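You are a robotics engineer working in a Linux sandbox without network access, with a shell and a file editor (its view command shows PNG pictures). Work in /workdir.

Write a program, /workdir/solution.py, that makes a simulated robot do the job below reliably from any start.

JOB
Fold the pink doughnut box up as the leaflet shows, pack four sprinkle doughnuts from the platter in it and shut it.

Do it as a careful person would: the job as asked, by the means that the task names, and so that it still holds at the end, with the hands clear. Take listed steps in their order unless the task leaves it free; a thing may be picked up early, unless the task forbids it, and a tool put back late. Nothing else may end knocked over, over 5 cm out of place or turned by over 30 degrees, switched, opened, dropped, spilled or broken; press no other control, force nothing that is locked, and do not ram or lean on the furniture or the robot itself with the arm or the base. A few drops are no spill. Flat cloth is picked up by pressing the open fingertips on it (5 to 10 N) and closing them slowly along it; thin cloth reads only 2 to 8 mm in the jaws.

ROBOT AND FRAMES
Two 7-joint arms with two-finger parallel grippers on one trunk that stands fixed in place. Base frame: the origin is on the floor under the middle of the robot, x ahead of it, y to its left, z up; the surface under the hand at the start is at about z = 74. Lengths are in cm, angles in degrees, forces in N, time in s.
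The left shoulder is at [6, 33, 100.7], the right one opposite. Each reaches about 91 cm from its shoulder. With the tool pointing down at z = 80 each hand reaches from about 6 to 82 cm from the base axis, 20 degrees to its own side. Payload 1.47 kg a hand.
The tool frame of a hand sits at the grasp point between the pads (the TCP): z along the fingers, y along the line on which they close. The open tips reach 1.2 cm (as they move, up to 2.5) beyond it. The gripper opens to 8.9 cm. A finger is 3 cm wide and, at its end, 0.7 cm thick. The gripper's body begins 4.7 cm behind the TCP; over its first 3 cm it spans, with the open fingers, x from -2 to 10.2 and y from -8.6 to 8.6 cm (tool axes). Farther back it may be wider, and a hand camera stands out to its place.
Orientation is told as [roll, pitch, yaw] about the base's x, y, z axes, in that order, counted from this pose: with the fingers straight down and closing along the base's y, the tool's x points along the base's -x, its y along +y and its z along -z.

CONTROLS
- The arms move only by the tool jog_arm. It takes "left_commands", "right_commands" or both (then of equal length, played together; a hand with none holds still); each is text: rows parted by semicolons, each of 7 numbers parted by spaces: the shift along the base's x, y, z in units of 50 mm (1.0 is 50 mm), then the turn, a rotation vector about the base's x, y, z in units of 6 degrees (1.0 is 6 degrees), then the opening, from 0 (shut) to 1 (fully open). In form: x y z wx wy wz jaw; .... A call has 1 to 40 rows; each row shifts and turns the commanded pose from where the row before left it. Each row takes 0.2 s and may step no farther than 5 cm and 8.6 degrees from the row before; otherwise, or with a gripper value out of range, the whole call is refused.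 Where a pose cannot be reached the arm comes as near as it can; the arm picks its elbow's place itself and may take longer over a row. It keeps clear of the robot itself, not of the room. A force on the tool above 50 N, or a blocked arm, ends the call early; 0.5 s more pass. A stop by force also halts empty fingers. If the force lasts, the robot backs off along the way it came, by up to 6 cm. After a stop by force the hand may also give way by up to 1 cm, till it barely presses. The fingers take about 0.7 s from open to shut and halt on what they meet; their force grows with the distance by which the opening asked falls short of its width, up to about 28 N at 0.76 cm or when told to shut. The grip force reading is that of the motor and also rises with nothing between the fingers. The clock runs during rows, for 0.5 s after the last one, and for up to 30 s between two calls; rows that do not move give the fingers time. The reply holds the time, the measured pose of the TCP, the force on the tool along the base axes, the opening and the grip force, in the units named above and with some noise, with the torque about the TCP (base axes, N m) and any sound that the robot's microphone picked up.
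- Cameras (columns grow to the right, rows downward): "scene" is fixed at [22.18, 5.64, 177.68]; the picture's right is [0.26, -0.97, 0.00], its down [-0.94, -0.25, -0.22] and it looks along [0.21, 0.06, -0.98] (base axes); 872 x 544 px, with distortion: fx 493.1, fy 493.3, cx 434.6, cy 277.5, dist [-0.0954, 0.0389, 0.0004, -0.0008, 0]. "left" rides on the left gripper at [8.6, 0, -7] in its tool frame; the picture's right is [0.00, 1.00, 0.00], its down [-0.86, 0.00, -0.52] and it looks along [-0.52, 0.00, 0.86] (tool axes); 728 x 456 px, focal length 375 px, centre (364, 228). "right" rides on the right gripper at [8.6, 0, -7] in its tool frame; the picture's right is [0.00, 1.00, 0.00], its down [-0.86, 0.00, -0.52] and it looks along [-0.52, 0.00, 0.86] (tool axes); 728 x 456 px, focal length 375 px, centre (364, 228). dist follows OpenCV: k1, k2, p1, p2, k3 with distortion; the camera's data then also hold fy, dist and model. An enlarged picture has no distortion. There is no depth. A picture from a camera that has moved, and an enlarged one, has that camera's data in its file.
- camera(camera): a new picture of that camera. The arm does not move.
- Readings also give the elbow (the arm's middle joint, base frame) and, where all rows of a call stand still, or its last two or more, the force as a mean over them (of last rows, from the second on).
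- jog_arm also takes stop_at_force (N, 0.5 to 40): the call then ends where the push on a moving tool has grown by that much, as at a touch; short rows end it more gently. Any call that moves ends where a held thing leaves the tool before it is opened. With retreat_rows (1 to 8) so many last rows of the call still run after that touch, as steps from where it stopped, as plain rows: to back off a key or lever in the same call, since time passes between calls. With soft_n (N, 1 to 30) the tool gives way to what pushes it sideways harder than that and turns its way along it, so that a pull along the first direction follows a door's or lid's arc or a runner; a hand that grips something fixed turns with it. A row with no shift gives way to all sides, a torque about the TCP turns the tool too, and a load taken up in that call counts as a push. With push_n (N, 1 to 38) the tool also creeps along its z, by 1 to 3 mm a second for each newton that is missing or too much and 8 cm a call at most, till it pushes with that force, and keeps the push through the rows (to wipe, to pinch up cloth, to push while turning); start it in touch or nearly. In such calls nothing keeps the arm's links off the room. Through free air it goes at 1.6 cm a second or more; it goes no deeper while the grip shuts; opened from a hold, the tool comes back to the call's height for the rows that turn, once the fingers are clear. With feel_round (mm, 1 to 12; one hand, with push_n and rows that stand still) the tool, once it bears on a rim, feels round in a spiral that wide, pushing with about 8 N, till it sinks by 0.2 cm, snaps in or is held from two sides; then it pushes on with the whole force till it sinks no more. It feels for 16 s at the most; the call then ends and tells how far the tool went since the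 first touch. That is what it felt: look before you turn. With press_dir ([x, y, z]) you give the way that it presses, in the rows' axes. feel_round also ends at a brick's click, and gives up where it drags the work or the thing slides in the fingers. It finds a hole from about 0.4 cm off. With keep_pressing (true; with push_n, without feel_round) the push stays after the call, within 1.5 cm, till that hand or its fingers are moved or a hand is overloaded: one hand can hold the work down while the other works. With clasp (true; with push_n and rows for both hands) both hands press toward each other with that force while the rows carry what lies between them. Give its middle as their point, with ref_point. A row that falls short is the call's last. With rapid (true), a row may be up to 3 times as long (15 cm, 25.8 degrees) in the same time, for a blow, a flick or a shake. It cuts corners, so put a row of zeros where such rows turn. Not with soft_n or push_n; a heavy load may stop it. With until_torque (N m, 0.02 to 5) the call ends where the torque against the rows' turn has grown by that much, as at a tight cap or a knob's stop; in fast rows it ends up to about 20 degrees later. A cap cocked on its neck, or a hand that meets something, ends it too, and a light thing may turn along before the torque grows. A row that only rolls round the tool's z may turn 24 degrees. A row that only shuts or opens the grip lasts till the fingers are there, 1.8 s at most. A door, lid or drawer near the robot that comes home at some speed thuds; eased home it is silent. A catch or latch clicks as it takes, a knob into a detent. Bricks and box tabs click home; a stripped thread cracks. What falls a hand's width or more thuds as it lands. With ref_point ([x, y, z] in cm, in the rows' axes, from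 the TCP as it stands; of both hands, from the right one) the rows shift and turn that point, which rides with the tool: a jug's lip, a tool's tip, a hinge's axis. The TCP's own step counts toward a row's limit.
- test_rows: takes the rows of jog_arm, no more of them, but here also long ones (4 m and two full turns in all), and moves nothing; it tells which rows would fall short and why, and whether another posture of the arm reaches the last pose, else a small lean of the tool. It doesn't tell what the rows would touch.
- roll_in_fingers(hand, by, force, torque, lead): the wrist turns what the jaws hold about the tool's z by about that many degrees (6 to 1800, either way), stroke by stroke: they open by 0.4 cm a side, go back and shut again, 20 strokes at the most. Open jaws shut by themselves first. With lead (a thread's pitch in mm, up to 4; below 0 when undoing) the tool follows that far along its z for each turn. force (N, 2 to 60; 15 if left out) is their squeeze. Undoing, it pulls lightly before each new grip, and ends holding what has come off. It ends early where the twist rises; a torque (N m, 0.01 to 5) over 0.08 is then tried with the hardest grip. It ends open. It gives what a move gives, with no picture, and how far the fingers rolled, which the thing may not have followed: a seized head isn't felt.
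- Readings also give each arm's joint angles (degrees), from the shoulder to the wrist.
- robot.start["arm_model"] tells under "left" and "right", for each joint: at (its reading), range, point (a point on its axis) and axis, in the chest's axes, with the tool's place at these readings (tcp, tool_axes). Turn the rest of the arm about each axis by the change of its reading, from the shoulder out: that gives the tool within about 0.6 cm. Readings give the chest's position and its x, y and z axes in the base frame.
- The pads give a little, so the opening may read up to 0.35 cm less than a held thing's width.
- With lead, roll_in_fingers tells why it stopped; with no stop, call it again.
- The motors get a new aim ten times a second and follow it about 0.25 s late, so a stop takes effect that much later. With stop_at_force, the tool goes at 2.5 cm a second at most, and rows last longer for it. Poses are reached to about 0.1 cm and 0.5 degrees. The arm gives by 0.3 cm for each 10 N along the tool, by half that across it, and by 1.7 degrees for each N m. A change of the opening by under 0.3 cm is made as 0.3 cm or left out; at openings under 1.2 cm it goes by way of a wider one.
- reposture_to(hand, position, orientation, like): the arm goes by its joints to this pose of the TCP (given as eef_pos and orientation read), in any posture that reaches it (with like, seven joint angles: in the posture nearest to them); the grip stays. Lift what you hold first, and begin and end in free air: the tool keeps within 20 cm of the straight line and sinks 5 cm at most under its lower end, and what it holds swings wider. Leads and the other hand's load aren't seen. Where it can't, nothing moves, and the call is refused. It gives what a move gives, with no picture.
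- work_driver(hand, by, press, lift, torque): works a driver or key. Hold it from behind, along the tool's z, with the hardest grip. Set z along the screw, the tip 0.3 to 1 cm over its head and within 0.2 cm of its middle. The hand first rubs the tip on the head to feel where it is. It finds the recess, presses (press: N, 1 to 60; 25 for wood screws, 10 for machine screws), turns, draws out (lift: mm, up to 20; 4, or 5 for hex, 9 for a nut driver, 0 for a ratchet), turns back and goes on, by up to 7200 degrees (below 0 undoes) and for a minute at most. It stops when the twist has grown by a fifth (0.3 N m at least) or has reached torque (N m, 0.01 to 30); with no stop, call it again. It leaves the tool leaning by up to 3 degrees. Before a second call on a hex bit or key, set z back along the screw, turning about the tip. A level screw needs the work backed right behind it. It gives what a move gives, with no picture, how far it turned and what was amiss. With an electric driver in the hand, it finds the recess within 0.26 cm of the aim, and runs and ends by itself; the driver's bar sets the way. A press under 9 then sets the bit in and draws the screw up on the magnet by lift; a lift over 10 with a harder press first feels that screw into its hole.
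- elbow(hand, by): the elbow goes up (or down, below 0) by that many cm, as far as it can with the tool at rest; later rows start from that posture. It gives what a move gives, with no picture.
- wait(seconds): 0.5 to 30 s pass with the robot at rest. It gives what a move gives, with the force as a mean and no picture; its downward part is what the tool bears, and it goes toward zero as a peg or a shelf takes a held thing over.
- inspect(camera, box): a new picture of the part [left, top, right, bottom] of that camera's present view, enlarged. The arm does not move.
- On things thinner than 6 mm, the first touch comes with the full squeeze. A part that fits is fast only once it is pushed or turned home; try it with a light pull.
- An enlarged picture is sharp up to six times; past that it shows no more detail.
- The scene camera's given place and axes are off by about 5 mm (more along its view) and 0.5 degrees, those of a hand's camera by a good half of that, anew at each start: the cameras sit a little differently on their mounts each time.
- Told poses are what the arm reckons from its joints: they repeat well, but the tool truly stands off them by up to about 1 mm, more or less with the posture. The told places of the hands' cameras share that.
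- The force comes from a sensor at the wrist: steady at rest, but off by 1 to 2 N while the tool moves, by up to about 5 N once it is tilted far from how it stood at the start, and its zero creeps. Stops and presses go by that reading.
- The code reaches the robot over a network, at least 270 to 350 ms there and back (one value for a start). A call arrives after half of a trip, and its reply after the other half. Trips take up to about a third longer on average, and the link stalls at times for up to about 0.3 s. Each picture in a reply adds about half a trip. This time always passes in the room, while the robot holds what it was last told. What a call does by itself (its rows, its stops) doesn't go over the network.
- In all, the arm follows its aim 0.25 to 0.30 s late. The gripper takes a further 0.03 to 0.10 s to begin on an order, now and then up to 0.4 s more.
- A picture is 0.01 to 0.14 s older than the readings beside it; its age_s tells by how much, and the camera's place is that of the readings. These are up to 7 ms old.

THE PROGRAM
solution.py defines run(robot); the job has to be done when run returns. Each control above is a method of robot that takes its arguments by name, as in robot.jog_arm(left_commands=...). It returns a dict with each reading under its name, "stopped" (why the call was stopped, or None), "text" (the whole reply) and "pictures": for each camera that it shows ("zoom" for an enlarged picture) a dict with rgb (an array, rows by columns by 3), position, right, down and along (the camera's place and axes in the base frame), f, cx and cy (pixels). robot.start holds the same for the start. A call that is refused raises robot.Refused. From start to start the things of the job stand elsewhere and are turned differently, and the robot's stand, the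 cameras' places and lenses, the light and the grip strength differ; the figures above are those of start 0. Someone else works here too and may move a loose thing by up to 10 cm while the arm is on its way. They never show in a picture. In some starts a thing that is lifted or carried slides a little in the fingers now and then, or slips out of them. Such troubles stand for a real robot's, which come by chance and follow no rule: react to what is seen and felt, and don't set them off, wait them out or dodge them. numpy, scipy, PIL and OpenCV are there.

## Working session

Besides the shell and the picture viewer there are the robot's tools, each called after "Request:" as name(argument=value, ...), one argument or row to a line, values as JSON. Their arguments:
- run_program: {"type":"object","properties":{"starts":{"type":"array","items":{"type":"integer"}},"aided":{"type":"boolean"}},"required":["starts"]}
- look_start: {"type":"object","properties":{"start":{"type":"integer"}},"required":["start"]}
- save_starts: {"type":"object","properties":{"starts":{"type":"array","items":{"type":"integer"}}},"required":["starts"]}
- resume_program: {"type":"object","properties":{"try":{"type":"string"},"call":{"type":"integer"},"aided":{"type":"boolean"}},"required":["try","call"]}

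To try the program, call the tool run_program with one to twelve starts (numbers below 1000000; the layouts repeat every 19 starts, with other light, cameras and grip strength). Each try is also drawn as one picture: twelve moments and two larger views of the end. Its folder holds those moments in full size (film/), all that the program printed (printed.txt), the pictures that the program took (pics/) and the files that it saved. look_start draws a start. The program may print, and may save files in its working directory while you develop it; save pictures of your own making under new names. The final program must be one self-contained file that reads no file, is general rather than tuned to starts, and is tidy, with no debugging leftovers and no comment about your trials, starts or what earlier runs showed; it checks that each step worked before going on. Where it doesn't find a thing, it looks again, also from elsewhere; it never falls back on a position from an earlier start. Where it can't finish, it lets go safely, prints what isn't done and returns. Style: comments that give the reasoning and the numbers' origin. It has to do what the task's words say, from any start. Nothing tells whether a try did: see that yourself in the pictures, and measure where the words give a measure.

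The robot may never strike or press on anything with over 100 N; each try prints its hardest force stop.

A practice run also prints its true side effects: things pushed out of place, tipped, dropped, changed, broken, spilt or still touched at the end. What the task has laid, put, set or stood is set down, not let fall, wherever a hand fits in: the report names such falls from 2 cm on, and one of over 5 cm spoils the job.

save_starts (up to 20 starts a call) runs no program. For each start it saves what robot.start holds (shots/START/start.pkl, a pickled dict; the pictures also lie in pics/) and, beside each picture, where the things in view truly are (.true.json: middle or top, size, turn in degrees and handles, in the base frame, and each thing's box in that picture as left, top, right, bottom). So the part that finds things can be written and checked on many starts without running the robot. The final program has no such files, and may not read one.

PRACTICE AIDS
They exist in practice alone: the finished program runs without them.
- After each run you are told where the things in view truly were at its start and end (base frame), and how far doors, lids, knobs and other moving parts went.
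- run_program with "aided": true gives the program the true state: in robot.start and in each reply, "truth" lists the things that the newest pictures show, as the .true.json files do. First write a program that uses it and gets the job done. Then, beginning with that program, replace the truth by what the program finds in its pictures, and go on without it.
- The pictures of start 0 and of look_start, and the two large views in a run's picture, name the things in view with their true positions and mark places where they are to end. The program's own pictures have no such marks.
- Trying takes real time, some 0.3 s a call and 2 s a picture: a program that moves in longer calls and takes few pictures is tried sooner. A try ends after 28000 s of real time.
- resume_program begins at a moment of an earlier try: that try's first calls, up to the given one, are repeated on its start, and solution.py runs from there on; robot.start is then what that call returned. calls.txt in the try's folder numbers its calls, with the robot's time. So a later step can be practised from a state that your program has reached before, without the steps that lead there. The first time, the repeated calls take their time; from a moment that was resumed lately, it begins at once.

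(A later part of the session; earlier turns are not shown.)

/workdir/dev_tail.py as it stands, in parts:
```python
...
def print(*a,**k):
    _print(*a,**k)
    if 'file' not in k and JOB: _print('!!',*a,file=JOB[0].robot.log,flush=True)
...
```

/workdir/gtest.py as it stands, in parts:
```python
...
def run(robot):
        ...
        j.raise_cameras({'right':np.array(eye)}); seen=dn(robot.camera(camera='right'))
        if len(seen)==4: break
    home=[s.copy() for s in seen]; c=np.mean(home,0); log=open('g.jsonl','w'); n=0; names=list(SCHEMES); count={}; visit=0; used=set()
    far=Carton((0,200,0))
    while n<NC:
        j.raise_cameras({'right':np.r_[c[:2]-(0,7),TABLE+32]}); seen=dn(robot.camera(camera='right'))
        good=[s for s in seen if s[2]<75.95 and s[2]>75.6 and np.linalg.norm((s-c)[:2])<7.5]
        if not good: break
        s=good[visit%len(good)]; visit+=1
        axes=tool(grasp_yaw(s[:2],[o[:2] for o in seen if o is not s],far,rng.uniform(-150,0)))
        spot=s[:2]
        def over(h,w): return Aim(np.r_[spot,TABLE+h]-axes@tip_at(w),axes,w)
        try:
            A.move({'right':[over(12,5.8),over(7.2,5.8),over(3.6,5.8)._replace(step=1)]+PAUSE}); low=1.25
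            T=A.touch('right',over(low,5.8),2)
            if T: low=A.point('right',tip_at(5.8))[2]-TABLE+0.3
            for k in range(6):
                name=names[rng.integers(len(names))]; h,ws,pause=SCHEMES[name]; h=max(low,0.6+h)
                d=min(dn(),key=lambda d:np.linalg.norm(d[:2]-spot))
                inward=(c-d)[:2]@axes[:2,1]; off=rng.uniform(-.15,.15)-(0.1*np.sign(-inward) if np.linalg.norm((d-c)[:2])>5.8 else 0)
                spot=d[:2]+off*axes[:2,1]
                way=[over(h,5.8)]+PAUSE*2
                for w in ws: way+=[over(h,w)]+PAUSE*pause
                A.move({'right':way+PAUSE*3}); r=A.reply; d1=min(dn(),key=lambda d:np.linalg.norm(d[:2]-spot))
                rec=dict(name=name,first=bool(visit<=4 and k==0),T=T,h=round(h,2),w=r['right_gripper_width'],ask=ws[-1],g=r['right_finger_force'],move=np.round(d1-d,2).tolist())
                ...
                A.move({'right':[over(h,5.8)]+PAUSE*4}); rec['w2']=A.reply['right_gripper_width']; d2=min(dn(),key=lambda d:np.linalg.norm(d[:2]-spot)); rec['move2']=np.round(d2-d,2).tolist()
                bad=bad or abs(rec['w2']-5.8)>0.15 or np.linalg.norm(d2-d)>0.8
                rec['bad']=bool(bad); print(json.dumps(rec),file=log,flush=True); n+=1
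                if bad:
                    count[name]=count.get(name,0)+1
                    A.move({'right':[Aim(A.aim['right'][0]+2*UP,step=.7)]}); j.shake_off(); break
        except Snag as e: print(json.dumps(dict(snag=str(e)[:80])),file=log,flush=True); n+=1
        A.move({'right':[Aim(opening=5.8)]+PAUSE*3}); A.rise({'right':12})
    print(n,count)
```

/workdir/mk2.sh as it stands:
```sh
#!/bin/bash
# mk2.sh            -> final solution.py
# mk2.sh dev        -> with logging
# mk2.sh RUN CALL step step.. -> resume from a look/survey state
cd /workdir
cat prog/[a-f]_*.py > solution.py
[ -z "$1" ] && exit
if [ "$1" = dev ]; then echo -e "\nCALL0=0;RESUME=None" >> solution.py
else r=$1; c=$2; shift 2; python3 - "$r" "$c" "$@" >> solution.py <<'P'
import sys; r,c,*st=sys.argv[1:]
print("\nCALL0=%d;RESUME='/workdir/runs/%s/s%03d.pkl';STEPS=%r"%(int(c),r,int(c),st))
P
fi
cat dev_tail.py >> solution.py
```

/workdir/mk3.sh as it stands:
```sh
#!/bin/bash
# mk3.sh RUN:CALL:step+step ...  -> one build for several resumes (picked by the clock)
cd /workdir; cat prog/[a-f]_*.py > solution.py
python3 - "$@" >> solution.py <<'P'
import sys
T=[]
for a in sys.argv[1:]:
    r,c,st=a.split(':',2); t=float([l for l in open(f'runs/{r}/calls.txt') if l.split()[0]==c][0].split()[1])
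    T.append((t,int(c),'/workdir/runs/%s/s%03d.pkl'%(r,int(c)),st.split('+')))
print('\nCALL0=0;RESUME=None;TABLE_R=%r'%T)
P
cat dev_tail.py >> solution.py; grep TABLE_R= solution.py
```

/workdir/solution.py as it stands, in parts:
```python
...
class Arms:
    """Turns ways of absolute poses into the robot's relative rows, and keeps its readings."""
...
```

Request:
run_program(
  starts=[0,1,2,5,7,9,13,22],
  aided=true,
)

```text
start 0: the program ran to its end; ended at 769 s after 292 calls; force stops 0; side effects: none; picture: runs/084_start0/film.png
truly, at the start (base frame, cm): pink doughnut box middle [50.6, 16.0, 74.1], turned 2.0 degrees; sprinkle doughnut middle [38.3, -13.2, 75.7], turned -12.0 degrees; pink doughnut box inside top [50.6, 16.2, 74.3], turned 2.0 degrees; sprinkle doughnut middle [49.2, -12.8, 75.7], turned 138.0 degrees; sprinkle doughnut middle [43.4, -7.5, 75.7], turned -152.0 degrees; sprinkle doughnut middle [43.9, -18.5, 75.7], turned -82.0 degrees; pink doughnut box left side middle [40.4, 15.6, 74.1], turned to -0.0 degrees (shut 90.0, open 0.0); pink doughnut box left front ear middle [40.9, 4.8, 74.1], turned to -0.0 degrees (shut 90.0, open 0.0); pink doughnut box left back ear middle [40.0, 26.3, 74.1], turned to 0.0 degrees (shut 90.0, open 0.0); pink doughnut box front wall middle [51.1, 5.3, 74.1], turned to -0.0 degrees (shut 90.0, open 0.0); platter middle [43.7, -13.0, 74.9], turned 138.0 degrees; pink doughnut box back wall middle [50.2, 26.7, 74.1], turned to -0.0 degrees (shut 90.0, open 0.0); pink doughnut box wall top middle [51.2, 2.4, 74.1], turned to -0.0 degrees (shut 90.0, open 0.0); pink doughnut box inner wall middle [51.3, -0.5, 74.1], turned to 0.0 degrees (shut 90.0, open 0.0); pink doughnut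 box right side middle [60.8, 16.4, 74.1], turned to -0.0 degrees (shut 90.0, open 0.0); pink doughnut box right front ear middle [61.3, 5.7, 74.1], turned to -0.0 degrees (shut 90.0, open 0.0)
truly, at the end (base frame, cm): pink doughnut box middle [50.6, 16.0, 74.1], turned 2.0 degrees; sprinkle doughnut middle [39.3, -13.3, 75.8]; pink doughnut box inside top [50.6, 16.2, 74.3], turned 2.0 degrees; sprinkle doughnut middle [48.5, -12.1, 75.8]; sprinkle doughnut middle [42.4, -8.1, 75.8]; sprinkle doughnut middle [43.8, -18.7, 75.8]; platter middle [43.7, -13.0, 74.9], turned 138.0 degrees; pink doughnut box inner wall middle [51.3, -0.5, 74.1], turned to 0.0 degrees (shut 90.0, open 0.0); pink doughnut box wall top middle [51.2, 2.4, 74.1], turned to -0.0 degrees (shut 90.0, open 0.0); pink doughnut box left front ear middle [40.9, 4.8, 74.1], turned to -0.0 degrees (shut 90.0, open 0.0); pink doughnut box front wall middle [51.1, 5.3, 74.1], turned to -0.0 degrees (shut 90.0, open 0.0); pink doughnut box right front ear middle [61.3, 5.7, 74.1], turned to -0.0 degrees (shut 90.0, open 0.0); pink doughnut box left back ear middle [40.0, 26.3, 74.1], turned to 0.0 degrees (shut 90.0, open 0.0); pink doughnut box left side middle [40.4, 15.6, 74.1], turned to -0.0 degrees (shut 90.0, open 0.0); pink doughnut box back wall middle [50.2, 26.7, 74.1], turned to -0.0 degrees (shut 90.0, open 0.0); pink doughnut box left lid wing middle [40.6, 36.9, 74.1], turned to 0.0 degrees (shut 90.0, open 0.0)
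truly, parts that move: pink doughnut box left side turns from 90 (shut) to 0 (open) degrees: -0 at the start, -0 to -0 on the way, -0 at the end; pink doughnut box left front ear turns from 90 (shut) to 0 (open) degrees: -0 at the start, -0 to -0 on the way, -0 at the end; pink doughnut box left back ear turns from 90 (shut) to 0 (open) degrees: 0 at the start, 0 to 0 on the way, 0 at the end; pink doughnut box front wall turns from 90 (shut) to 0 (open) degrees: -0 at the start, -0 to -0 on the way, -0 at the end; pink doughnut box back wall turns from 90 (shut) to 0 (open) degrees: -0 at the start, -0 to -0 on the way, -0 at the end; pink doughnut box wall top turns from 90 (shut) to 0 (open) degrees: -0 at the start, -0 to -0 on the way, -0 at the end; pink doughnut box inner wall turns from 90 (shut) to 0 (open) degrees: 0 at the start, 0 to 0 on the way, 0 at the end; pink doughnut box right side turns from 90 (shut) to 0 (open) degrees: -0 at the start, -0 to -0 on the way, -0 at the end
96 {}

start 1: the program ran to its end; ended at 869 s after 292 calls; force stops 0; side effects: none; picture: runs/084_start1/film.png
truly, at the start (base frame, cm): pink doughnut box middle [45.6, 20.7, 74.1], turned 28.0 degrees; sprinkle doughnut middle [56.5, -17.3, 75.7], turned 31.0 degrees; pink doughnut box inside top [45.5, 20.8, 74.3], turned 28.0 degrees; sprinkle doughnut middle [59.3, -6.7, 75.7], turned -119.0 degrees; sprinkle doughnut middle [63.3, -13.3, 75.7], turned 101.0 degrees; sprinkle doughnut middle [52.6, -10.6, 75.7], turned 171.0 degrees; pink doughnut box right side middle [54.6, 25.5, 74.1], turned to -0.0 degrees (shut 90.0, open 0.0); pink doughnut box front wall middle [50.7, 11.2, 74.1], turned to -0.0 degrees (shut 90.0, open 0.0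); pink doughnut box back wall middle [40.5, 30.1, 74.1], turned to -0.0 degrees (shut 90.0, open 0.0); pink doughnut box right front ear middle [59.7, 16.1, 74.1], turned to -0.0 degrees (shut 90.0, open 0.0); pink doughnut box wall top middle [52.0, 8.7, 74.1], turned to -0.0 degrees (shut 90.0, open 0.0); pink doughnut box right back ear middle [49.5, 34.9, 74.1], turned to 0.0 degrees (shut 90.0, open 0.0); pink doughnut box left side middle [36.6, 15.8, 74.1], turned to -0.0 degrees (shut 90.0, open 0.0); pink doughnut box inner wall middle [53.4, 6.2, 74.1], turned to -0.0 degrees (shut 90.0, open 0.0); pink doughnut box left front ear middle [41.7, 6.4, 74.1], turned to -0.0 degrees (shut 90.0, open 0.0); pink doughnut box left back ear middle [31.5, 25.2, 74.1], turned to 0.0 degrees (shut 90.0, open 0.0)
truly, at the end (base frame, cm): pink doughnut box middle [45.6, 20.7, 74.1], turned 28.0 degrees; sprinkle doughnut middle [58.9, -17.6, 75.9]; pink doughnut box inside top [45.5, 20.8, 74.3], turned 28.0 degrees; sprinkle doughnut middle [57.5, -6.5, 75.9]; sprinkle doughnut middle [63.1, -13.3, 75.8]; sprinkle doughnut middle [52.1, -11.0, 75.9]; platter middle [58.0, -12.1, 74.9], turned 32.0 degrees; pink doughnut box inner wall middle [53.4, 6.2, 74.1], turned to -0.0 degrees (shut 90.0, open 0.0); pink doughnut box wall top middle [52.0, 8.7, 74.1], turned to -0.0 degrees (shut 90.0, open 0.0); pink doughnut box left front ear middle [41.7, 6.4, 74.1], turned to -0.0 degrees (shut 90.0, open 0.0); pink doughnut box front wall middle [50.7, 11.2, 74.1], turned to -0.0 degrees (shut 90.0, open 0.0); pink doughnut box right front ear middle [59.7, 16.1, 74.1], turned to -0.0 degrees (shut 90.0, open 0.0); pink doughnut box left side middle [36.6, 15.8, 74.1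], turned to -0.0 degrees (shut 90.0, open 0.0); pink doughnut box back wall middle [40.5, 30.1, 74.1], turned to -0.0 degrees (shut 90.0, open 0.0); pink doughnut box left back ear middle [31.5, 25.2, 74.1], turned to 0.0 degrees (shut 90.0, open 0.0); pink doughnut box right side middle [54.6, 25.5, 74.1], turned to -0.0 degrees (shut 90.0, open 0.0)
truly, parts that move: pink doughnut box right side turns from 90 (shut) to 0 (open) degrees: -0 at the start, -0 to -0 on the way, -0 at the end; pink doughnut box front wall turns from 90 (shut) to 0 (open) degrees: -0 at the start, -0 to -0 on the way, -0 at the end; pink doughnut box back wall turns from 90 (shut) to 0 (open) degrees: -0 at the start, -0 to -0 on the way, -0 at the end; pink doughnut box right front ear turns from 90 (shut) to 0 (open) degrees: -0 at the start, -0 to -0 on the way, -0 at the end; pink doughnut box wall top turns from 90 (shut) to 0 (open) degrees: -0 at the start, -0 to -0 on the way, -0 at the end; pink doughnut box right back ear turns from 90 (shut) to 0 (open) degrees: 0 at the start, 0 to 0 on the way, 0 at the end; pink doughnut box left side turns from 90 (shut) to 0 (open) degrees: -0 at the start, -0 to -0 on the way, -0 at the end; pink doughnut box inner wall turns from 90 (shut) to 0 (open) degrees: -0 at the start, -0 to -0 on the way, -0 at the end
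96 {}

start 2: the program ran to its end; ended at 806 s after 292 calls; force stops 0; side effects: none; picture: runs/084_start2/film.png
truly, at the start (base frame, cm): pink doughnut box middle [36.8, 15.8, 74.1], turned -30.0 degrees; sprinkle doughnut middle [46.7, -21.6, 75.7], turned -104.0 degrees; pink doughnut box inside top [36.9, 16.0, 74.3], turned -30.0 degrees; sprinkle doughnut middle [52.3, -26.9, 75.7], turned 116.0 degrees; sprinkle doughnut middle [41.3, -27.1, 75.7], turned -174.0 degrees; sprinkle doughnut middle [46.7, -32.6, 75.7], turned 46.0 degrees; platter middle [46.7, -27.0, 74.9], turned 46.0 degrees; pink doughnut box front wall middle [31.4, 6.6, 74.2], turned to -0.0 degrees (shut 90.0, open 0.0); pink doughnut box right side middle [45.7, 10.7, 74.1], turned to -0.0 degrees (shut 90.0, open 0.0); pink doughnut box right front ear middle [40.2, 1.4, 74.2], turned to -0.0 degrees (shut 90.0, open 0.0); pink doughnut box wall top middle [30.0, 4.1, 74.2], turned to -0.0 degrees (shut 90.0, open 0.0); pink doughnut box inner wall middle [28.5, 1.6, 74.2], turned to -0.0 degrees (shut 90.0, open 0.0); pink doughnut box left side middle [28.0, 21.0, 74.1], turned to -0.0 degrees (shut 90.0, open 0.0); pink doughnut box back wall middle [42.3, 25.1, 74.1], turned to 0.0 degrees (shut 90.0, open 0.0); pink doughnut box left front ear middle [22.6, 11.7, 74.2], turned to 0.0 degrees (shut 90.0, open 0.0); pink doughnut box right back ear middle [51.0, 19.9, 74.1], turned to 0.0 degrees (shut 90.0, open 0.0)
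truly, at the end (base frame, cm): pink doughnut box middle [36.8, 15.8, 74.1], turned -30.0 degrees; sprinkle doughnut middle [46.2, -21.3, 75.9]; pink doughnut box inside top [36.9, 16.0, 74.3], turned -30.0 degrees; sprinkle doughnut middle [52.4, -26.8, 75.8]; sprinkle doughnut middle [40.7, -27.5, 75.9]; sprinkle doughnut middle [47.4, -32.8, 75.8]; platter middle [46.8, -27.1, 74.9], turned 47.0 degrees; pink doughnut box back wall middle [42.3, 25.1, 74.1], turned to 0.0 degrees (shut 90.0, open 0.0); pink doughnut box right back ear middle [51.0, 19.9, 74.1], turned to 0.0 degrees (shut 90.0, open 0.0); pink doughnut box left back ear middle [33.4, 30.2, 74.1], turned to 0.0 degrees (shut 90.0, open 0.0); pink doughnut box right side middle [45.7, 10.7, 74.1], turned to -0.0 degrees (shut 90.0, open 0.0); pink doughnut box lid middle [47.4, 33.9, 74.2], turned to 0.0 degrees (shut 90.0, open 0.0); pink doughnut box left side middle [28.0, 21.0, 74.1], turned to -0.0 degrees (shut 90.0, open 0.0); leaflet middle [69.1, 17.0, 87.3], turned -91.0 degrees; pink doughnut box right lid wing middle [55.5, 29.5, 74.2], turned to 0.0 degrees (shut 90.0, open 0.0); pink doughnut box right front ear middle [40.2, 1.4, 74.2], turned to -0.0 degrees (shut 90.0, open 0.0)
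truly, parts that move: pink doughnut box front wall turns from 90 (shut) to 0 (open) degrees: -0 at the start, -0 to -0 on the way, -0 at the end; pink doughnut box right side turns from 90 (shut) to 0 (open) degrees: -0 at the start, -0 to -0 on the way, -0 at the end; pink doughnut box right front ear turns from 90 (shut) to 0 (open) degrees: -0 at the start, -0 to -0 on the way, -0 at the end; pink doughnut box wall top turns from 90 (shut) to 0 (open) degrees: -0 at the start, -0 to -0 on the way, -0 at the end; pink doughnut box inner wall turns from 90 (shut) to 0 (open) degrees: -0 at the start, -0 to -0 on the way, -0 at the end; pink doughnut box left side turns from 90 (shut) to 0 (open) degrees: -0 at the start, -0 to -0 on the way, -0 at the end; pink doughnut box back wall turns from 90 (shut) to 0 (open) degrees: 0 at the start, 0 to 0 on the way, 0 at the end; pink doughnut box left front ear turns from 90 (shut) to 0 (open) degrees: 0 at the start, 0 to 0 on the way, 0 at the end
96 {}

start 5: the program ran to its end; ended at 790 s after 292 calls; force stops 0; side effects: none; picture: runs/084_start5/film.png
truly, at the start (base frame, cm): pink doughnut box middle [44.6, 11.7, 74.1], turned 23.0 degrees; sprinkle doughnut middle [50.2, -19.8, 75.7], turned -107.0 degrees; pink doughnut box inside top [44.5, 11.8, 74.3], turned 23.0 degrees; sprinkle doughnut middle [49.6, -30.8, 75.7], turned 43.0 degrees; sprinkle doughnut middle [44.4, -25.0, 75.7], turned -177.0 degrees; sprinkle doughnut middle [55.4, -25.4, 75.7], turned 113.0 degrees; platter middle [49.9, -25.2, 74.9], turned 43.0 degrees; pink doughnut box front wall middle [48.8, 1.8, 74.1], turned to -0.0 degrees (shut 90.0, open 0.0); pink doughnut box wall top middle [49.9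, -0.9, 74.1], turned to -0.0 degrees (shut 90.0, open 0.0); pink doughnut box left side middle [35.2, 7.7, 74.1], turned to -0.0 degrees (shut 90.0, open 0.0); pink doughnut box left front ear middle [39.4, -2.2, 74.1], turned to -0.0 degrees (shut 90.0, open 0.0); pink doughnut box right side middle [54.0, 15.6, 74.1], turned to -0.0 degrees (shut 90.0, open 0.0); pink doughnut box inner wall middle [51.0, -3.5, 74.1], turned to 0.0 degrees (shut 90.0, open 0.0); pink doughnut box right front ear middle [58.2, 5.7, 74.1], turned to -0.0 degrees (shut 90.0, open 0.0); pink doughnut box back wall middle [40.4, 21.5, 74.1], turned to -0.0 degrees (shut 90.0, open 0.0); pink doughnut box left back ear middle [31.0, 17.5, 74.1], turned to 0.0 degrees (shut 90.0, open 0.0)
truly, at the end (base frame, cm): pink doughnut box middle [44.6, 11.7, 74.1], turned 23.0 degrees; sprinkle doughnut middle [49.2, -19.3, 75.9]; pink doughnut box inside top [44.5, 11.8, 74.3], turned 23.0 degrees; sprinkle doughnut middle [51.0, -30.6, 75.8]; sprinkle doughnut middle [43.4, -25.0, 75.9]; sprinkle doughnut middle [55.1, -24.9, 75.8]; platter middle [49.9, -25.2, 74.9], turned 43.0 degrees; pink doughnut box inner wall middle [51.0, -3.5, 74.1], turned to 0.0 degrees (shut 90.0, open 0.0); pink doughnut box wall top middle [49.9, -0.9, 74.1], turned to -0.0 degrees (shut 90.0, open 0.0); pink doughnut box front wall middle [48.8, 1.8, 74.1], turned to -0.0 degrees (shut 90.0, open 0.0); pink doughnut box left front ear middle [39.4, -2.2, 74.1], turned to -0.0 degrees (shut 90.0, open 0.0); pink doughnut box right front ear middle [58.2, 5.7, 74.1], turned to -0.0 degrees (shut 90.0, open 0.0); pink doughnut box back wall middle [40.4, 21.5, 74.1], turned to -0.0 degrees (shut 90.0, open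 0.0); pink doughnut box right back ear middle [49.8, 25.5, 74.1], turned to 0.0 degrees (shut 90.0, open 0.0); pink doughnut box lid middle [36.5, 30.9, 74.1], turned to 0.0 degrees (shut 90.0, open 0.0); pink doughnut box left back ear middle [31.0, 17.5, 74.1], turned to 0.0 degrees (shut 90.0, open 0.0)
truly, parts that move: pink doughnut box front wall turns from 90 (shut) to 0 (open) degrees: -0 at the start, -0 to -0 on the way, -0 at the end; pink doughnut box wall top turns from 90 (shut) to 0 (open) degrees: -0 at the start, -0 to -0 on the way, -0 at the end; pink doughnut box left side turns from 90 (shut) to 0 (open) degrees: -0 at the start, -0 to -0 on the way, -0 at the end; pink doughnut box left front ear turns from 90 (shut) to 0 (open) degrees: -0 at the start, -0 to -0 on the way, -0 at the end; pink doughnut box right side turns from 90 (shut) to 0 (open) degrees: -0 at the start, -0 to -0 on the way, -0 at the end; pink doughnut box inner wall turns from 90 (shut) to 0 (open) degrees: 0 at the start, 0 to 0 on the way, 0 at the end; pink doughnut box right front ear turns from 90 (shut) to 0 (open) degrees: -0 at the start, -0 to -0 on the way, -0 at the end; pink doughnut box back wall turns from 90 (shut) to 0 (open) degrees: -0 at the start, -0 to -0 on the way, -0 at the end
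96 {}

start 7: the program ran to its end; ended at 790 s after 292 calls; force stops 0; side effects: none; picture: runs/084_start7/film.png
truly, at the start (base frame, cm): pink doughnut box middle [45.6, 14.4, 74.1], turned 17.0 degrees; sprinkle doughnut middle [47.9, -38.8, 75.7], turned 103.0 degrees; pink doughnut box inside top [45.5, 14.6, 74.3], turned 17.0 degrees; sprinkle doughnut middle [50.3, -31.4, 75.7], turned 33.0 degrees; sprinkle doughnut middle [40.5, -36.6, 75.7], turned -37.0 degrees; sprinkle doughnut middle [42.9, -29.0, 75.7], turned -107.0 degrees; pink doughnut box wall top middle [49.5, 1.4, 74.1], turned to -0.0 degrees (shut 90.0, open 0.0); pink doughnut box front wall middle [48.7, 4.2, 74.1], turned to -0.0 degrees (shut 90.0, open 0.0); pink doughnut box inner wall middle [50.3, -1.3, 74.1], turned to 0.0 degrees (shut 90.0, open 0.0); pink doughnut box right front ear middle [58.4, 7.1, 74.1], turned to -0.0 degrees (shut 90.0, open 0.0); platter middle [45.4, -34.0, 74.9], turned -107.0 degrees; pink doughnut box left front ear middle [38.9, 1.2, 74.1], turned to -0.0 degrees (shut 90.0, open 0.0); pink doughnut box right side middle [55.3, 17.4, 74.1], turned to -0.0 degrees (shut 90.0, open 0.0); pink doughnut box left side middle [35.8, 11.5, 74.1], turned to -0.0 degrees (shut 90.0, open 0.0); leaflet middle [78.9, -3.5, 87.3], turned -72.0 degrees; pink doughnut box back wall middle [42.4, 24.7, 74.1], turned to -0.0 degrees (shut 90.0, open 0.0)
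truly, at the end (base frame, cm): pink doughnut box middle [45.6, 14.4, 74.1], turned 17.0 degrees; sprinkle doughnut middle [47.5, -39.2, 75.8]; pink doughnut box inside top [45.5, 14.6, 74.3], turned 17.0 degrees; sprinkle doughnut middle [50.7, -31.3, 75.9]; sprinkle doughnut middle [40.4, -37.0, 75.8]; sprinkle doughnut middle [42.5, -30.0, 75.8]; platter middle [45.4, -34.0, 74.9], turned -107.0 degrees; pink doughnut box inner wall middle [50.3, -1.3, 74.1], turned to 0.0 degrees (shut 90.0, open 0.0); pink doughnut box back wall middle [42.4, 24.7, 74.1], turned to -0.0 degrees (shut 90.0, open 0.0); pink doughnut box left front ear middle [38.9, 1.2, 74.1], turned to -0.0 degrees (shut 90.0, open 0.0); pink doughnut box left back ear middle [32.7, 21.7, 74.1], turned to 0.0 degrees (shut 90.0, open 0.0); pink doughnut box wall top middle [49.5, 1.4, 74.1], turned to -0.0 degrees (shut 90.0, open 0.0); pink doughnut box right back ear middle [52.2, 27.6, 74.1], turned to 0.0 degrees (shut 90.0, open 0.0); pink doughnut box left side middle [35.8, 11.5, 74.1], turned to -0.0 degrees (shut 90.0, open 0.0); pink doughnut box lid middle [39.5, 34.5, 74.1], turned to 0.0 degrees (shut 90.0, open 0.0); pink doughnut box right side middle [55.3, 17.4, 74.1], turned to -0.0 degrees (shut 90.0, open 0.0)
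truly, parts that move: pink doughnut box wall top turns from 90 (shut) to 0 (open) degrees: -0 at the start, -0 to -0 on the way, -0 at the end; pink doughnut box front wall turns from 90 (shut) to 0 (open) degrees: -0 at the start, -0 to -0 on the way, -0 at the end; pink doughnut box inner wall turns from 90 (shut) to 0 (open) degrees: 0 at the start, 0 to 0 on the way, 0 at the end; pink doughnut box right front ear turns from 90 (shut) to 0 (open) degrees: -0 at the start, -0 to -0 on the way, -0 at the end; pink doughnut box left front ear turns from 90 (shut) to 0 (open) degrees: -0 at the start, -0 to -0 on the way, -0 at the end; pink doughnut box right side turns from 90 (shut) to 0 (open) degrees: -0 at the start, -0 to -0 on the way, -0 at the end; pink doughnut box left side turns from 90 (shut) to 0 (open) degrees: -0 at the start, -0 to -0 on the way, -0 at the end; pink doughnut box back wall turns from 90 (shut) to 0 (open) degrees: -0 at the start, -0 to -0 on the way, -0 at the end
96 {}

start 9: the program ran to its end; ended at 835 s after 292 calls; force stops 0; side effects: none; picture: runs/084_start9/film.png
truly, at the start (base frame, cm): pink doughnut box middle [50.6, 27.2, 74.1], turned -22.0 degrees; sprinkle doughnut middle [53.6, -11.8, 75.7], turned -99.0 degrees; pink doughnut box inside top [50.6, 27.4, 74.3], turned -22.0 degrees; sprinkle doughnut middle [48.6, -17.7, 75.7], turned -169.0 degrees; sprinkle doughnut middle [59.6, -16.6, 75.7], turned 121.0 degrees; sprinkle doughnut middle [54.6, -22.7, 75.7], turned 51.0 degrees; pink doughnut box left front ear middle [37.1, 21.0, 74.1], turned to -0.0 degrees (shut 90.0, open 0.0); pink doughnut box front wall middle [46.6, 17.2, 74.1], turned to -0.0 degrees (shut 90.0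, open 0.0); pink doughnut box wall top middle [45.5, 14.6, 74.1], turned to -0.0 degrees (shut 90.0, open 0.0); pink doughnut box inner wall middle [44.4, 11.9, 74.1], turned to 0.0 degrees (shut 90.0, open 0.0); pink doughnut box left side middle [41.1, 31.0, 74.1], turned to -0.0 degrees (shut 90.0, open 0.0); pink doughnut box right front ear middle [56.0, 13.4, 74.1], turned to -0.0 degrees (shut 90.0, open 0.0); platter middle [54.0, -17.2, 74.9], turned 51.0 degrees; pink doughnut box right side middle [60.0, 23.4, 74.1], turned to -0.0 degrees (shut 90.0, open 0.0); pink doughnut box left back ear middle [45.1, 40.9, 74.1], turned to 0.0 degrees (shut 90.0, open 0.0); pink doughnut box back wall middle [54.6, 37.2, 74.1], turned to -0.0 degrees (shut 90.0, open 0.0)
truly, at the end (base frame, cm): pink doughnut box middle [50.6, 27.2, 74.1], turned -22.0 degrees; sprinkle doughnut middle [53.8, -11.0, 75.8]; pink doughnut box inside top [50.6, 27.4, 74.3], turned -22.0 degrees; sprinkle doughnut middle [48.2, -18.0, 75.9]; sprinkle doughnut middle [59.4, -16.3, 75.8]; sprinkle doughnut middle [55.3, -22.2, 75.8]; platter middle [54.1, -17.2, 74.9], turned 51.0 degrees; pink doughnut box left front ear middle [37.1, 21.0, 74.1], turned to -0.0 degrees (shut 90.0, open 0.0); pink doughnut box front wall middle [46.6, 17.2, 74.1], turned to -0.0 degrees (shut 90.0, open 0.0); pink doughnut box wall top middle [45.5, 14.6, 74.1], turned to -0.0 degrees (shut 90.0, open 0.0); pink doughnut box left side middle [41.1, 31.0, 74.1], turned to -0.0 degrees (shut 90.0, open 0.0); pink doughnut box inner wall middle [44.4, 11.9, 74.1], turned to 0.0 degrees (shut 90.0, open 0.0); pink doughnut box right front ear middle [56.0, 13.4, 74.1], turned to -0.0 degrees (shut 90.0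, open 0.0); pink doughnut box right side middle [60.0, 23.4, 74.1], turned to -0.0 degrees (shut 90.0, open 0.0); pink doughnut box left back ear middle [45.1, 40.9, 74.1], turned to 0.0 degrees (shut 90.0, open 0.0); pink doughnut box back wall middle [54.6, 37.2, 74.1], turned to -0.0 degrees (shut 90.0, open 0.0)
truly, parts that move: pink doughnut box left front ear turns from 90 (shut) to 0 (open) degrees: -0 at the start, -0 to -0 on the way, -0 at the end; pink doughnut box front wall turns from 90 (shut) to 0 (open) degrees: -0 at the start, -0 to -0 on the way, -0 at the end; pink doughnut box wall top turns from 90 (shut) to 0 (open) degrees: -0 at the start, -0 to -0 on the way, -0 at the end; pink doughnut box inner wall turns from 90 (shut) to 0 (open) degrees: 0 at the start, 0 to 0 on the way, 0 at the end; pink doughnut box left side turns from 90 (shut) to 0 (open) degrees: -0 at the start, -0 to -0 on the way, -0 at the end; pink doughnut box right front ear turns from 90 (shut) to 0 (open) degrees: -0 at the start, -0 to -0 on the way, -0 at the end; pink doughnut box right side turns from 90 (shut) to 0 (open) degrees: -0 at the start, -0 to -0 on the way, -0 at the end; pink doughnut box left back ear turns from 90 (shut) to 0 (open) degrees: 0 at the start, 0 to 0 on the way, 0 at the end
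96 {}

start 13: the program ran to its end; ended at 793 s after 292 calls; force stops 0; side effects: none; picture: runs/084_start13/film.png
truly, at the start (base frame, cm): pink doughnut box middle [35.8, 18.6, 74.1], turned -32.0 degrees; sprinkle doughnut middle [48.9, -12.0, 75.7], turned -146.0 degrees; pink doughnut box inside top [35.9, 18.7, 74.3], turned -32.0 degrees; sprinkle doughnut middle [41.5, -20.1, 75.7], turned 4.0 degrees; sprinkle doughnut middle [41.1, -12.4, 75.7], turned 144.0 degrees; sprinkle doughnut middle [49.4, -19.7, 75.7], turned 74.0 degrees; pink doughnut box right side middle [44.5, 13.2, 74.1], turned to -0.0 degrees (shut 90.0, open 0.0); pink doughnut box right front ear middle [38.8, 4.1, 74.1], turned to -0.0 degrees (shut 90.0, open 0.0); platter middle [45.2, -16.0, 74.9], turned 4.0 degrees; pink doughnut box right back ear middle [50.1, 22.3, 74.1], turned to 0.0 degrees (shut 90.0, open 0.0); pink doughnut box front wall middle [30.1, 9.5, 74.1], turned to -0.0 degrees (shut 90.0, open 0.0); pink doughnut box wall top middle [28.6, 7.0, 74.1], turned to -0.0 degrees (shut 90.0, open 0.0); pink doughnut box back wall middle [41.5, 27.7, 74.1], turned to -0.0 degrees (shut 90.0, open 0.0); leaflet middle [73.6, 11.1, 87.3], turned -76.0 degrees; pink doughnut box inner wall middle [27.1, 4.6, 74.1], turned to 0.0 degrees (shut 90.0, open 0.0); pink doughnut box left side middle [27.1, 24.0, 74.1], turned to -0.0 degrees (shut 90.0, open 0.0)
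truly, at the end (base frame, cm): pink doughnut box middle [35.8, 18.6, 74.1], turned -32.0 degrees; sprinkle doughnut middle [48.9, -11.2, 75.9]; sprinkle doughnut middle [42.3, -18.8, 75.8]; sprinkle doughnut middle [41.3, -11.6, 75.9]; sprinkle doughnut middle [50.2, -18.9, 75.8]; platter middle [45.4, -15.8, 74.9], turned 2.0 degrees; pink doughnut box right front ear middle [38.8, 4.1, 74.1], turned to -0.0 degrees (shut 90.0, open 0.0); pink doughnut box back wall middle [41.5, 27.7, 74.1], turned to -0.0 degrees (shut 90.0, open 0.0); pink doughnut box right back ear middle [50.1, 22.3, 74.1], turned to 0.0 degrees (shut 90.0, open 0.0); pink doughnut box right side middle [44.5, 13.2, 74.1], turned to -0.0 degrees (shut 90.0, open 0.0); pink doughnut box inner wall middle [27.1, 4.6, 74.1], turned to 0.0 degrees (shut 90.0, open 0.0); pink doughnut box wall top middle [28.6, 7.0, 74.1], turned to -0.0 degrees (shut 90.0, open 0.0); pink doughnut box left back ear middle [32.8, 33.1, 74.1], turned to 0.0 degrees (shut 90.0, open 0.0); pink doughnut box left side middle [27.1, 24.0, 74.1], turned to -0.0 degrees (shut 90.0, open 0.0); pink doughnut box lid middle [46.8, 36.4, 74.1], turned to 0.0 degrees (shut 90.0, open 0.0); pink doughnut box front wall middle [30.1, 9.5, 74.1], turned to -0.0 degrees (shut 90.0, open 0.0)
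truly, parts that move: pink doughnut box right side turns from 90 (shut) to 0 (open) degrees: -0 at the start, -0 to -0 on the way, -0 at the end; pink doughnut box right front ear turns from 90 (shut) to 0 (open) degrees: -0 at the start, -0 to -0 on the way, -0 at the end; pink doughnut box right back ear turns from 90 (shut) to 0 (open) degrees: 0 at the start, 0 to 0 on the way, 0 at the end; pink doughnut box front wall turns from 90 (shut) to 0 (open) degrees: -0 at the start, -0 to -0 on the way, -0 at the end; pink doughnut box wall top turns from 90 (shut) to 0 (open) degrees: -0 at the start, -0 to -0 on the way, -0 at the end; pink doughnut box back wall turns from 90 (shut) to 0 (open) degrees: -0 at the start, -0 to -0 on the way, -0 at the end; pink doughnut box inner wall turns from 90 (shut) to 0 (open) degrees: 0 at the start, 0 to 0 on the way, 0 at the end; pink doughnut box left side turns from 90 (shut) to 0 (open) degrees: -0 at the start, -0 to -0 on the way, -0 at the end
96 {}

start 22: the program ran to its end; ended at 791 s after 299 calls; force stops 0; side effects: none; picture: runs/084_start22/film.png
truly, at the start (base frame, cm): pink doughnut box middle [44.5, 15.9, 74.1], turned 9.0 degrees; sprinkle doughnut middle [40.2, -16.9, 75.7], turned -81.0 degrees; pink doughnut box inside top [44.5, 16.1, 74.3], turned 9.0 degrees; sprinkle doughnut middle [50.7, -20.0, 75.7], turned -11.0 degrees; sprinkle doughnut middle [43.9, -23.6, 75.7], turned 59.0 degrees; sprinkle doughnut middle [47.1, -13.1, 75.7], turned -151.0 degrees; platter middle [45.5, -18.4, 74.9], turned -151.0 degrees; pink doughnut box front wall middle [46.2, 5.3, 74.1], turned to -0.0 degrees (shut 90.0, open 0.0); pink doughnut box wall top middle [46.7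, 2.5, 74.1], turned to -0.0 degrees (shut 90.0, open 0.0); pink doughnut box left side middle [34.5, 14.3, 74.1], turned to -0.0 degrees (shut 90.0, open 0.0); pink doughnut box inner wall middle [47.1, -0.3, 74.1], turned to 0.0 degrees (shut 90.0, open 0.0); pink doughnut box left front ear middle [36.1, 3.7, 74.1], turned to -0.0 degrees (shut 90.0, open 0.0); pink doughnut box right side middle [54.6, 17.5, 74.1], turned to -0.0 degrees (shut 90.0, open 0.0); pink doughnut box right front ear middle [56.3, 6.9, 74.1], turned to -0.0 degrees (shut 90.0, open 0.0); pink doughnut box back wall middle [42.9, 26.5, 74.1], turned to -0.0 degrees (shut 90.0, open 0.0); pink doughnut box left back ear middle [32.8, 24.9, 74.1], turned to 0.0 degrees (shut 90.0, open 0.0)
truly, at the end (base frame, cm): pink doughnut box middle [44.5, 15.9, 74.1], turned 9.0 degrees; sprinkle doughnut middle [40.1, -16.9, 75.8]; pink doughnut box inside top [44.5, 16.1, 74.3], turned 9.0 degrees; sprinkle doughnut middle [51.0, -20.4, 75.8]; sprinkle doughnut middle [45.2, -23.9, 75.9]; sprinkle doughnut middle [47.7, -13.4, 75.8]; platter middle [45.6, -18.5, 74.9], turned -151.0 degrees; pink doughnut box inner wall middle [47.1, -0.3, 74.1], turned to 0.0 degrees (shut 90.0, open 0.0); pink doughnut box wall top middle [46.7, 2.5, 74.1], turned to -0.0 degrees (shut 90.0, open 0.0); pink doughnut box left front ear middle [36.1, 3.7, 74.1], turned to -0.0 degrees (shut 90.0, open 0.0); pink doughnut box front wall middle [46.2, 5.3, 74.1], turned to -0.0 degrees (shut 90.0, open 0.0); pink doughnut box right front ear middle [56.3, 6.9, 74.1], turned to -0.0 degrees (shut 90.0, open 0.0); pink doughnut box back wall middle [42.9, 26.5, 74.1], turned to -0.0 degrees (shut 90.0, open 0.0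); pink doughnut box left side middle [34.5, 14.3, 74.1], turned to -0.0 degrees (shut 90.0, open 0.0); pink doughnut box left back ear middle [32.8, 24.9, 74.1], turned to 0.0 degrees (shut 90.0, open 0.0); pink doughnut box right back ear middle [53.0, 28.1, 74.1], turned to 0.0 degrees (shut 90.0, open 0.0)
truly, parts that move: pink doughnut box front wall turns from 90 (shut) to 0 (open) degrees: -0 at the start, -0 to -0 on the way, -0 at the end; pink doughnut box wall top turns from 90 (shut) to 0 (open) degrees: -0 at the start, -0 to -0 on the way, -0 at the end; pink doughnut box left side turns from 90 (shut) to 0 (open) degrees: -0 at the start, -0 to -0 on the way, -0 at the end; pink doughnut box inner wall turns from 90 (shut) to 0 (open) degrees: 0 at the start, 0 to 0 on the way, 0 at the end; pink doughnut box left front ear turns from 90 (shut) to 0 (open) degrees: -0 at the start, -0 to -0 on the way, -0 at the end; pink doughnut box right side turns from 90 (shut) to 0 (open) degrees: -0 at the start, -0 to -0 on the way, -0 at the end; pink doughnut box right front ear turns from 90 (shut) to 0 (open) degrees: -0 at the start, -0 to -0 on the way, -0 at the end; pink doughnut box back wall turns from 90 (shut) to 0 (open) degrees: -0 at the start, -0 to -0 on the way, -0 at the end
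97 {}
```

```bash
cd /workdir && cat > probe3.py <<'E'

_mv=Arms.move
def move(self,ways,*a,**k):
    w=ways.get('right',[]); ops=[x.opening for x in w if x.opening is not None]
    def tell(tag):
        print(tag,self.robot.n,self.reply['right_gripper_width'],self.reply['right_finger_force'],[(t['centre'],'size' in t) for t in self.reply.get('truth',[]) if t['name']=='sprinkle doughnut' and t['centre'][1]<-28])
    if 4.6 in ops:
        tell('before')
        for part in CUT(w):
            _mv(self,{'right':part}); tell([x.opening for x in part]); self.robot.camera(camera='right')
        raise SystemExit
    r=_mv(self,ways,*a,**k); tell('mv'); return r
Arms.move=move
CUT=lambda w:[w[:5],w[5:]]
_r2=run
def run(robot):
    try: _r2(robot)
    except SystemExit: pass
E
./mk3.sh '078_start5:414:carry(j.pick(j.loose_doughnuts()[0],j.doughnuts,-70),(0.3,0.5),-90)' && cat probe3.py >> solution.py
```

```text
CALL0=0;RESUME=None;TABLE_R=[(1045.0, 414, '/workdir/runs/078_start5/s414.pkl', ['carry(j.pick(j.loose_doughnuts()[0],j.doughnuts,-70),(0.3,0.5),-90)'])]
```

Request:
resume_program(
  try="078_start5",
  call=414,
  aided=true,
)

```text
start 5: the program ran to its end; ended at 1071 s after 12 calls; force stops 0; side effects: takeaway doughnut is still touched; picture: runs/085_start5/film.png
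truly, at the start (base frame, cm): pink doughnut box middle [44.6, 11.7, 74.1], turned 23.0 degrees; sprinkle doughnut middle [50.2, -19.8, 75.7], turned -107.0 degrees; pink doughnut box inside top [44.5, 11.8, 74.3], turned 23.0 degrees; sprinkle doughnut middle [49.6, -30.8, 75.7], turned 43.0 degrees; sprinkle doughnut middle [44.4, -25.0, 75.7], turned -177.0 degrees; sprinkle doughnut middle [55.4, -25.4, 75.7], turned 113.0 degrees; platter middle [49.9, -25.2, 74.9], turned 43.0 degrees; pink doughnut box front wall middle [48.8, 1.8, 74.1], turned to -0.0 degrees (shut 90.0, open 0.0); pink doughnut box wall top middle [49.9, -0.9, 74.1], turned to -0.0 degrees (shut 90.0, open 0.0); pink doughnut box left side middle [35.2, 7.7, 74.1], turned to -0.0 degrees (shut 90.0, open 0.0); pink doughnut box left front ear middle [39.4, -2.2, 74.1], turned to -0.0 degrees (shut 90.0, open 0.0); pink doughnut box right side middle [54.0, 15.6, 74.1], turned to -0.0 degrees (shut 90.0, open 0.0); pink doughnut box inner wall middle [51.0, -3.5, 74.1], turned to 0.0 degrees (shut 90.0, open 0.0); pink doughnut box right front ear middle [58.2, 5.7, 74.1], turned to -0.0 degrees (shut 90.0, open 0.0); pink doughnut box back wall middle [40.4, 21.5, 74.1], turned to -0.0 degrees (shut 90.0, open 0.0); pink doughnut box left back ear middle [31.0, 17.5, 74.1], turned to 0.0 degrees (shut 90.0, open 0.0)
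truly, at the end (base frame, cm): pink doughnut box middle [41.5, 17.9, 74.1], turned -3.0 degrees; sprinkle doughnut middle [50.2, -19.8, 75.7], turned -107.0 degrees; pink doughnut box inside top [41.5, 18.1, 74.3], turned -3.0 degrees; sprinkle doughnut middle [49.5, -30.8, 75.9]; sprinkle doughnut middle [44.4, -25.0, 75.7], turned -177.0 degrees; sprinkle doughnut middle [55.4, -25.4, 75.7], turned 113.0 degrees; platter middle [49.9, -25.2, 74.9], turned 43.0 degrees; pink doughnut box lid flap middle [42.7, 42.2, 88.1], turned to 66.9 degrees (shut 90.0, open 0.0); pink doughnut box right lid wing middle [49.5, 35.2, 83.3], turned to 91.9 degrees (shut 90.0, open 0.0); pink doughnut box lid middle [42.4, 36.5, 81.5], turned to 1.4 degrees (shut 90.0, open 0.0); pink doughnut box left lid wing middle [35.3, 36.0, 83.3], turned to 92.5 degrees (shut 90.0, open 0.0); pink doughnut box back wall middle [42.0, 28.2, 75.6], turned to 34.5 degrees (shut 90.0, open 0.0); pink doughnut box right back ear middle [46.7, 25.6, 76.7], turned to 87.0 degrees (shut 90.0, open 0.0); pink doughnut box left back ear middle [37.1, 26.1, 76.7], turned to 87.3 degrees (shut 90.0, open 0.0); pink doughnut box right side middle [49.1, 17.5, 76.7], turned to 90.0 degrees (shut 90.0, open 0.0); pink doughnut box left side middle [33.8, 18.3, 76.7], turned to 89.9 degrees (shut 90.0, open 0.0)
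truly, parts that move: pink doughnut box front wall turns from 90 (shut) to 0 (open) degrees: -0 at the start, -0 to 89.4 on the way, 89.4 at the end; pink doughnut box wall top turns from 90 (shut) to 0 (open) degrees: -0 at the start, -0 to 89.7 on the way, 89.7 at the end; pink doughnut box left side turns from 90 (shut) to 0 (open) degrees: -0 at the start, -0 to 89.9 on the way, 89.9 at the end; pink doughnut box left front ear turns from 90 (shut) to 0 (open) degrees: -0 at the start, -0 to -0 on the way, -0 at the end; pink doughnut box right side turns from 90 (shut) to 0 (open) degrees: -0 at the start, -0 to 90 on the way, 90 at the end; pink doughnut box inner wall turns from 90 (shut) to 0 (open) degrees: 0 at the start, 0 to 89.5 on the way, 89.5 at the end; pink doughnut box right front ear turns from 90 (shut) to 0 (open) degrees: -0 at the start, -0 to -0 on the way, -0 at the end; pink doughnut box back wall turns from 90 (shut) to 0 (open) degrees: -0 at the start, -0 to 34.5 on the way, 34.5 at the end
mv 415 0.0 20.7 []
mv 417 5.81 0.2 [([49.6, -30.8, 75.7], True)]
mv 419 5.81 0.1 [([49.6, -30.8, 75.7], True)]
mv 420 5.81 0.1 [([49.6, -30.8, 75.7], True)]
mv 421 5.81 0.1 [([49.6, -30.8, 75.7], True)]
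before 422 5.81 0.1 [([49.6, -30.8, 75.7], True)]
[5.8, None, None, 5.2, 4.6] 423 4.61 0.2 [([49.5, -30.8, 75.9], False)]
[3.9, None, None, None] 425 3.84 1.3 [([49.5, -30.8, 75.9], False)]
```

```bash
cd /workdir && python3 - <<'E'
s=open('gtest.py').read()
s=s.replace("NC=96","NC=4\nSCHEMES={'jump':(0.65,[3.9],0)}").replace("for k in range(6):","for k in range(1):")
s=s.replace("s=good[visit%len(good)]; visit+=1","s=min(good,key=lambda s:np.linalg.norm(s-home[visit%4])); visit+=1")
s=s.replace("print(n,count)","print(n,count,[(r.get('w'),r.get('g')) for r in map(json.loads,open('g.jsonl'))])")
open('gtest2.py','w').write(s)
E
./mk2.sh && cat gtest2.py >> solution.py
```

```text
(no output)
```

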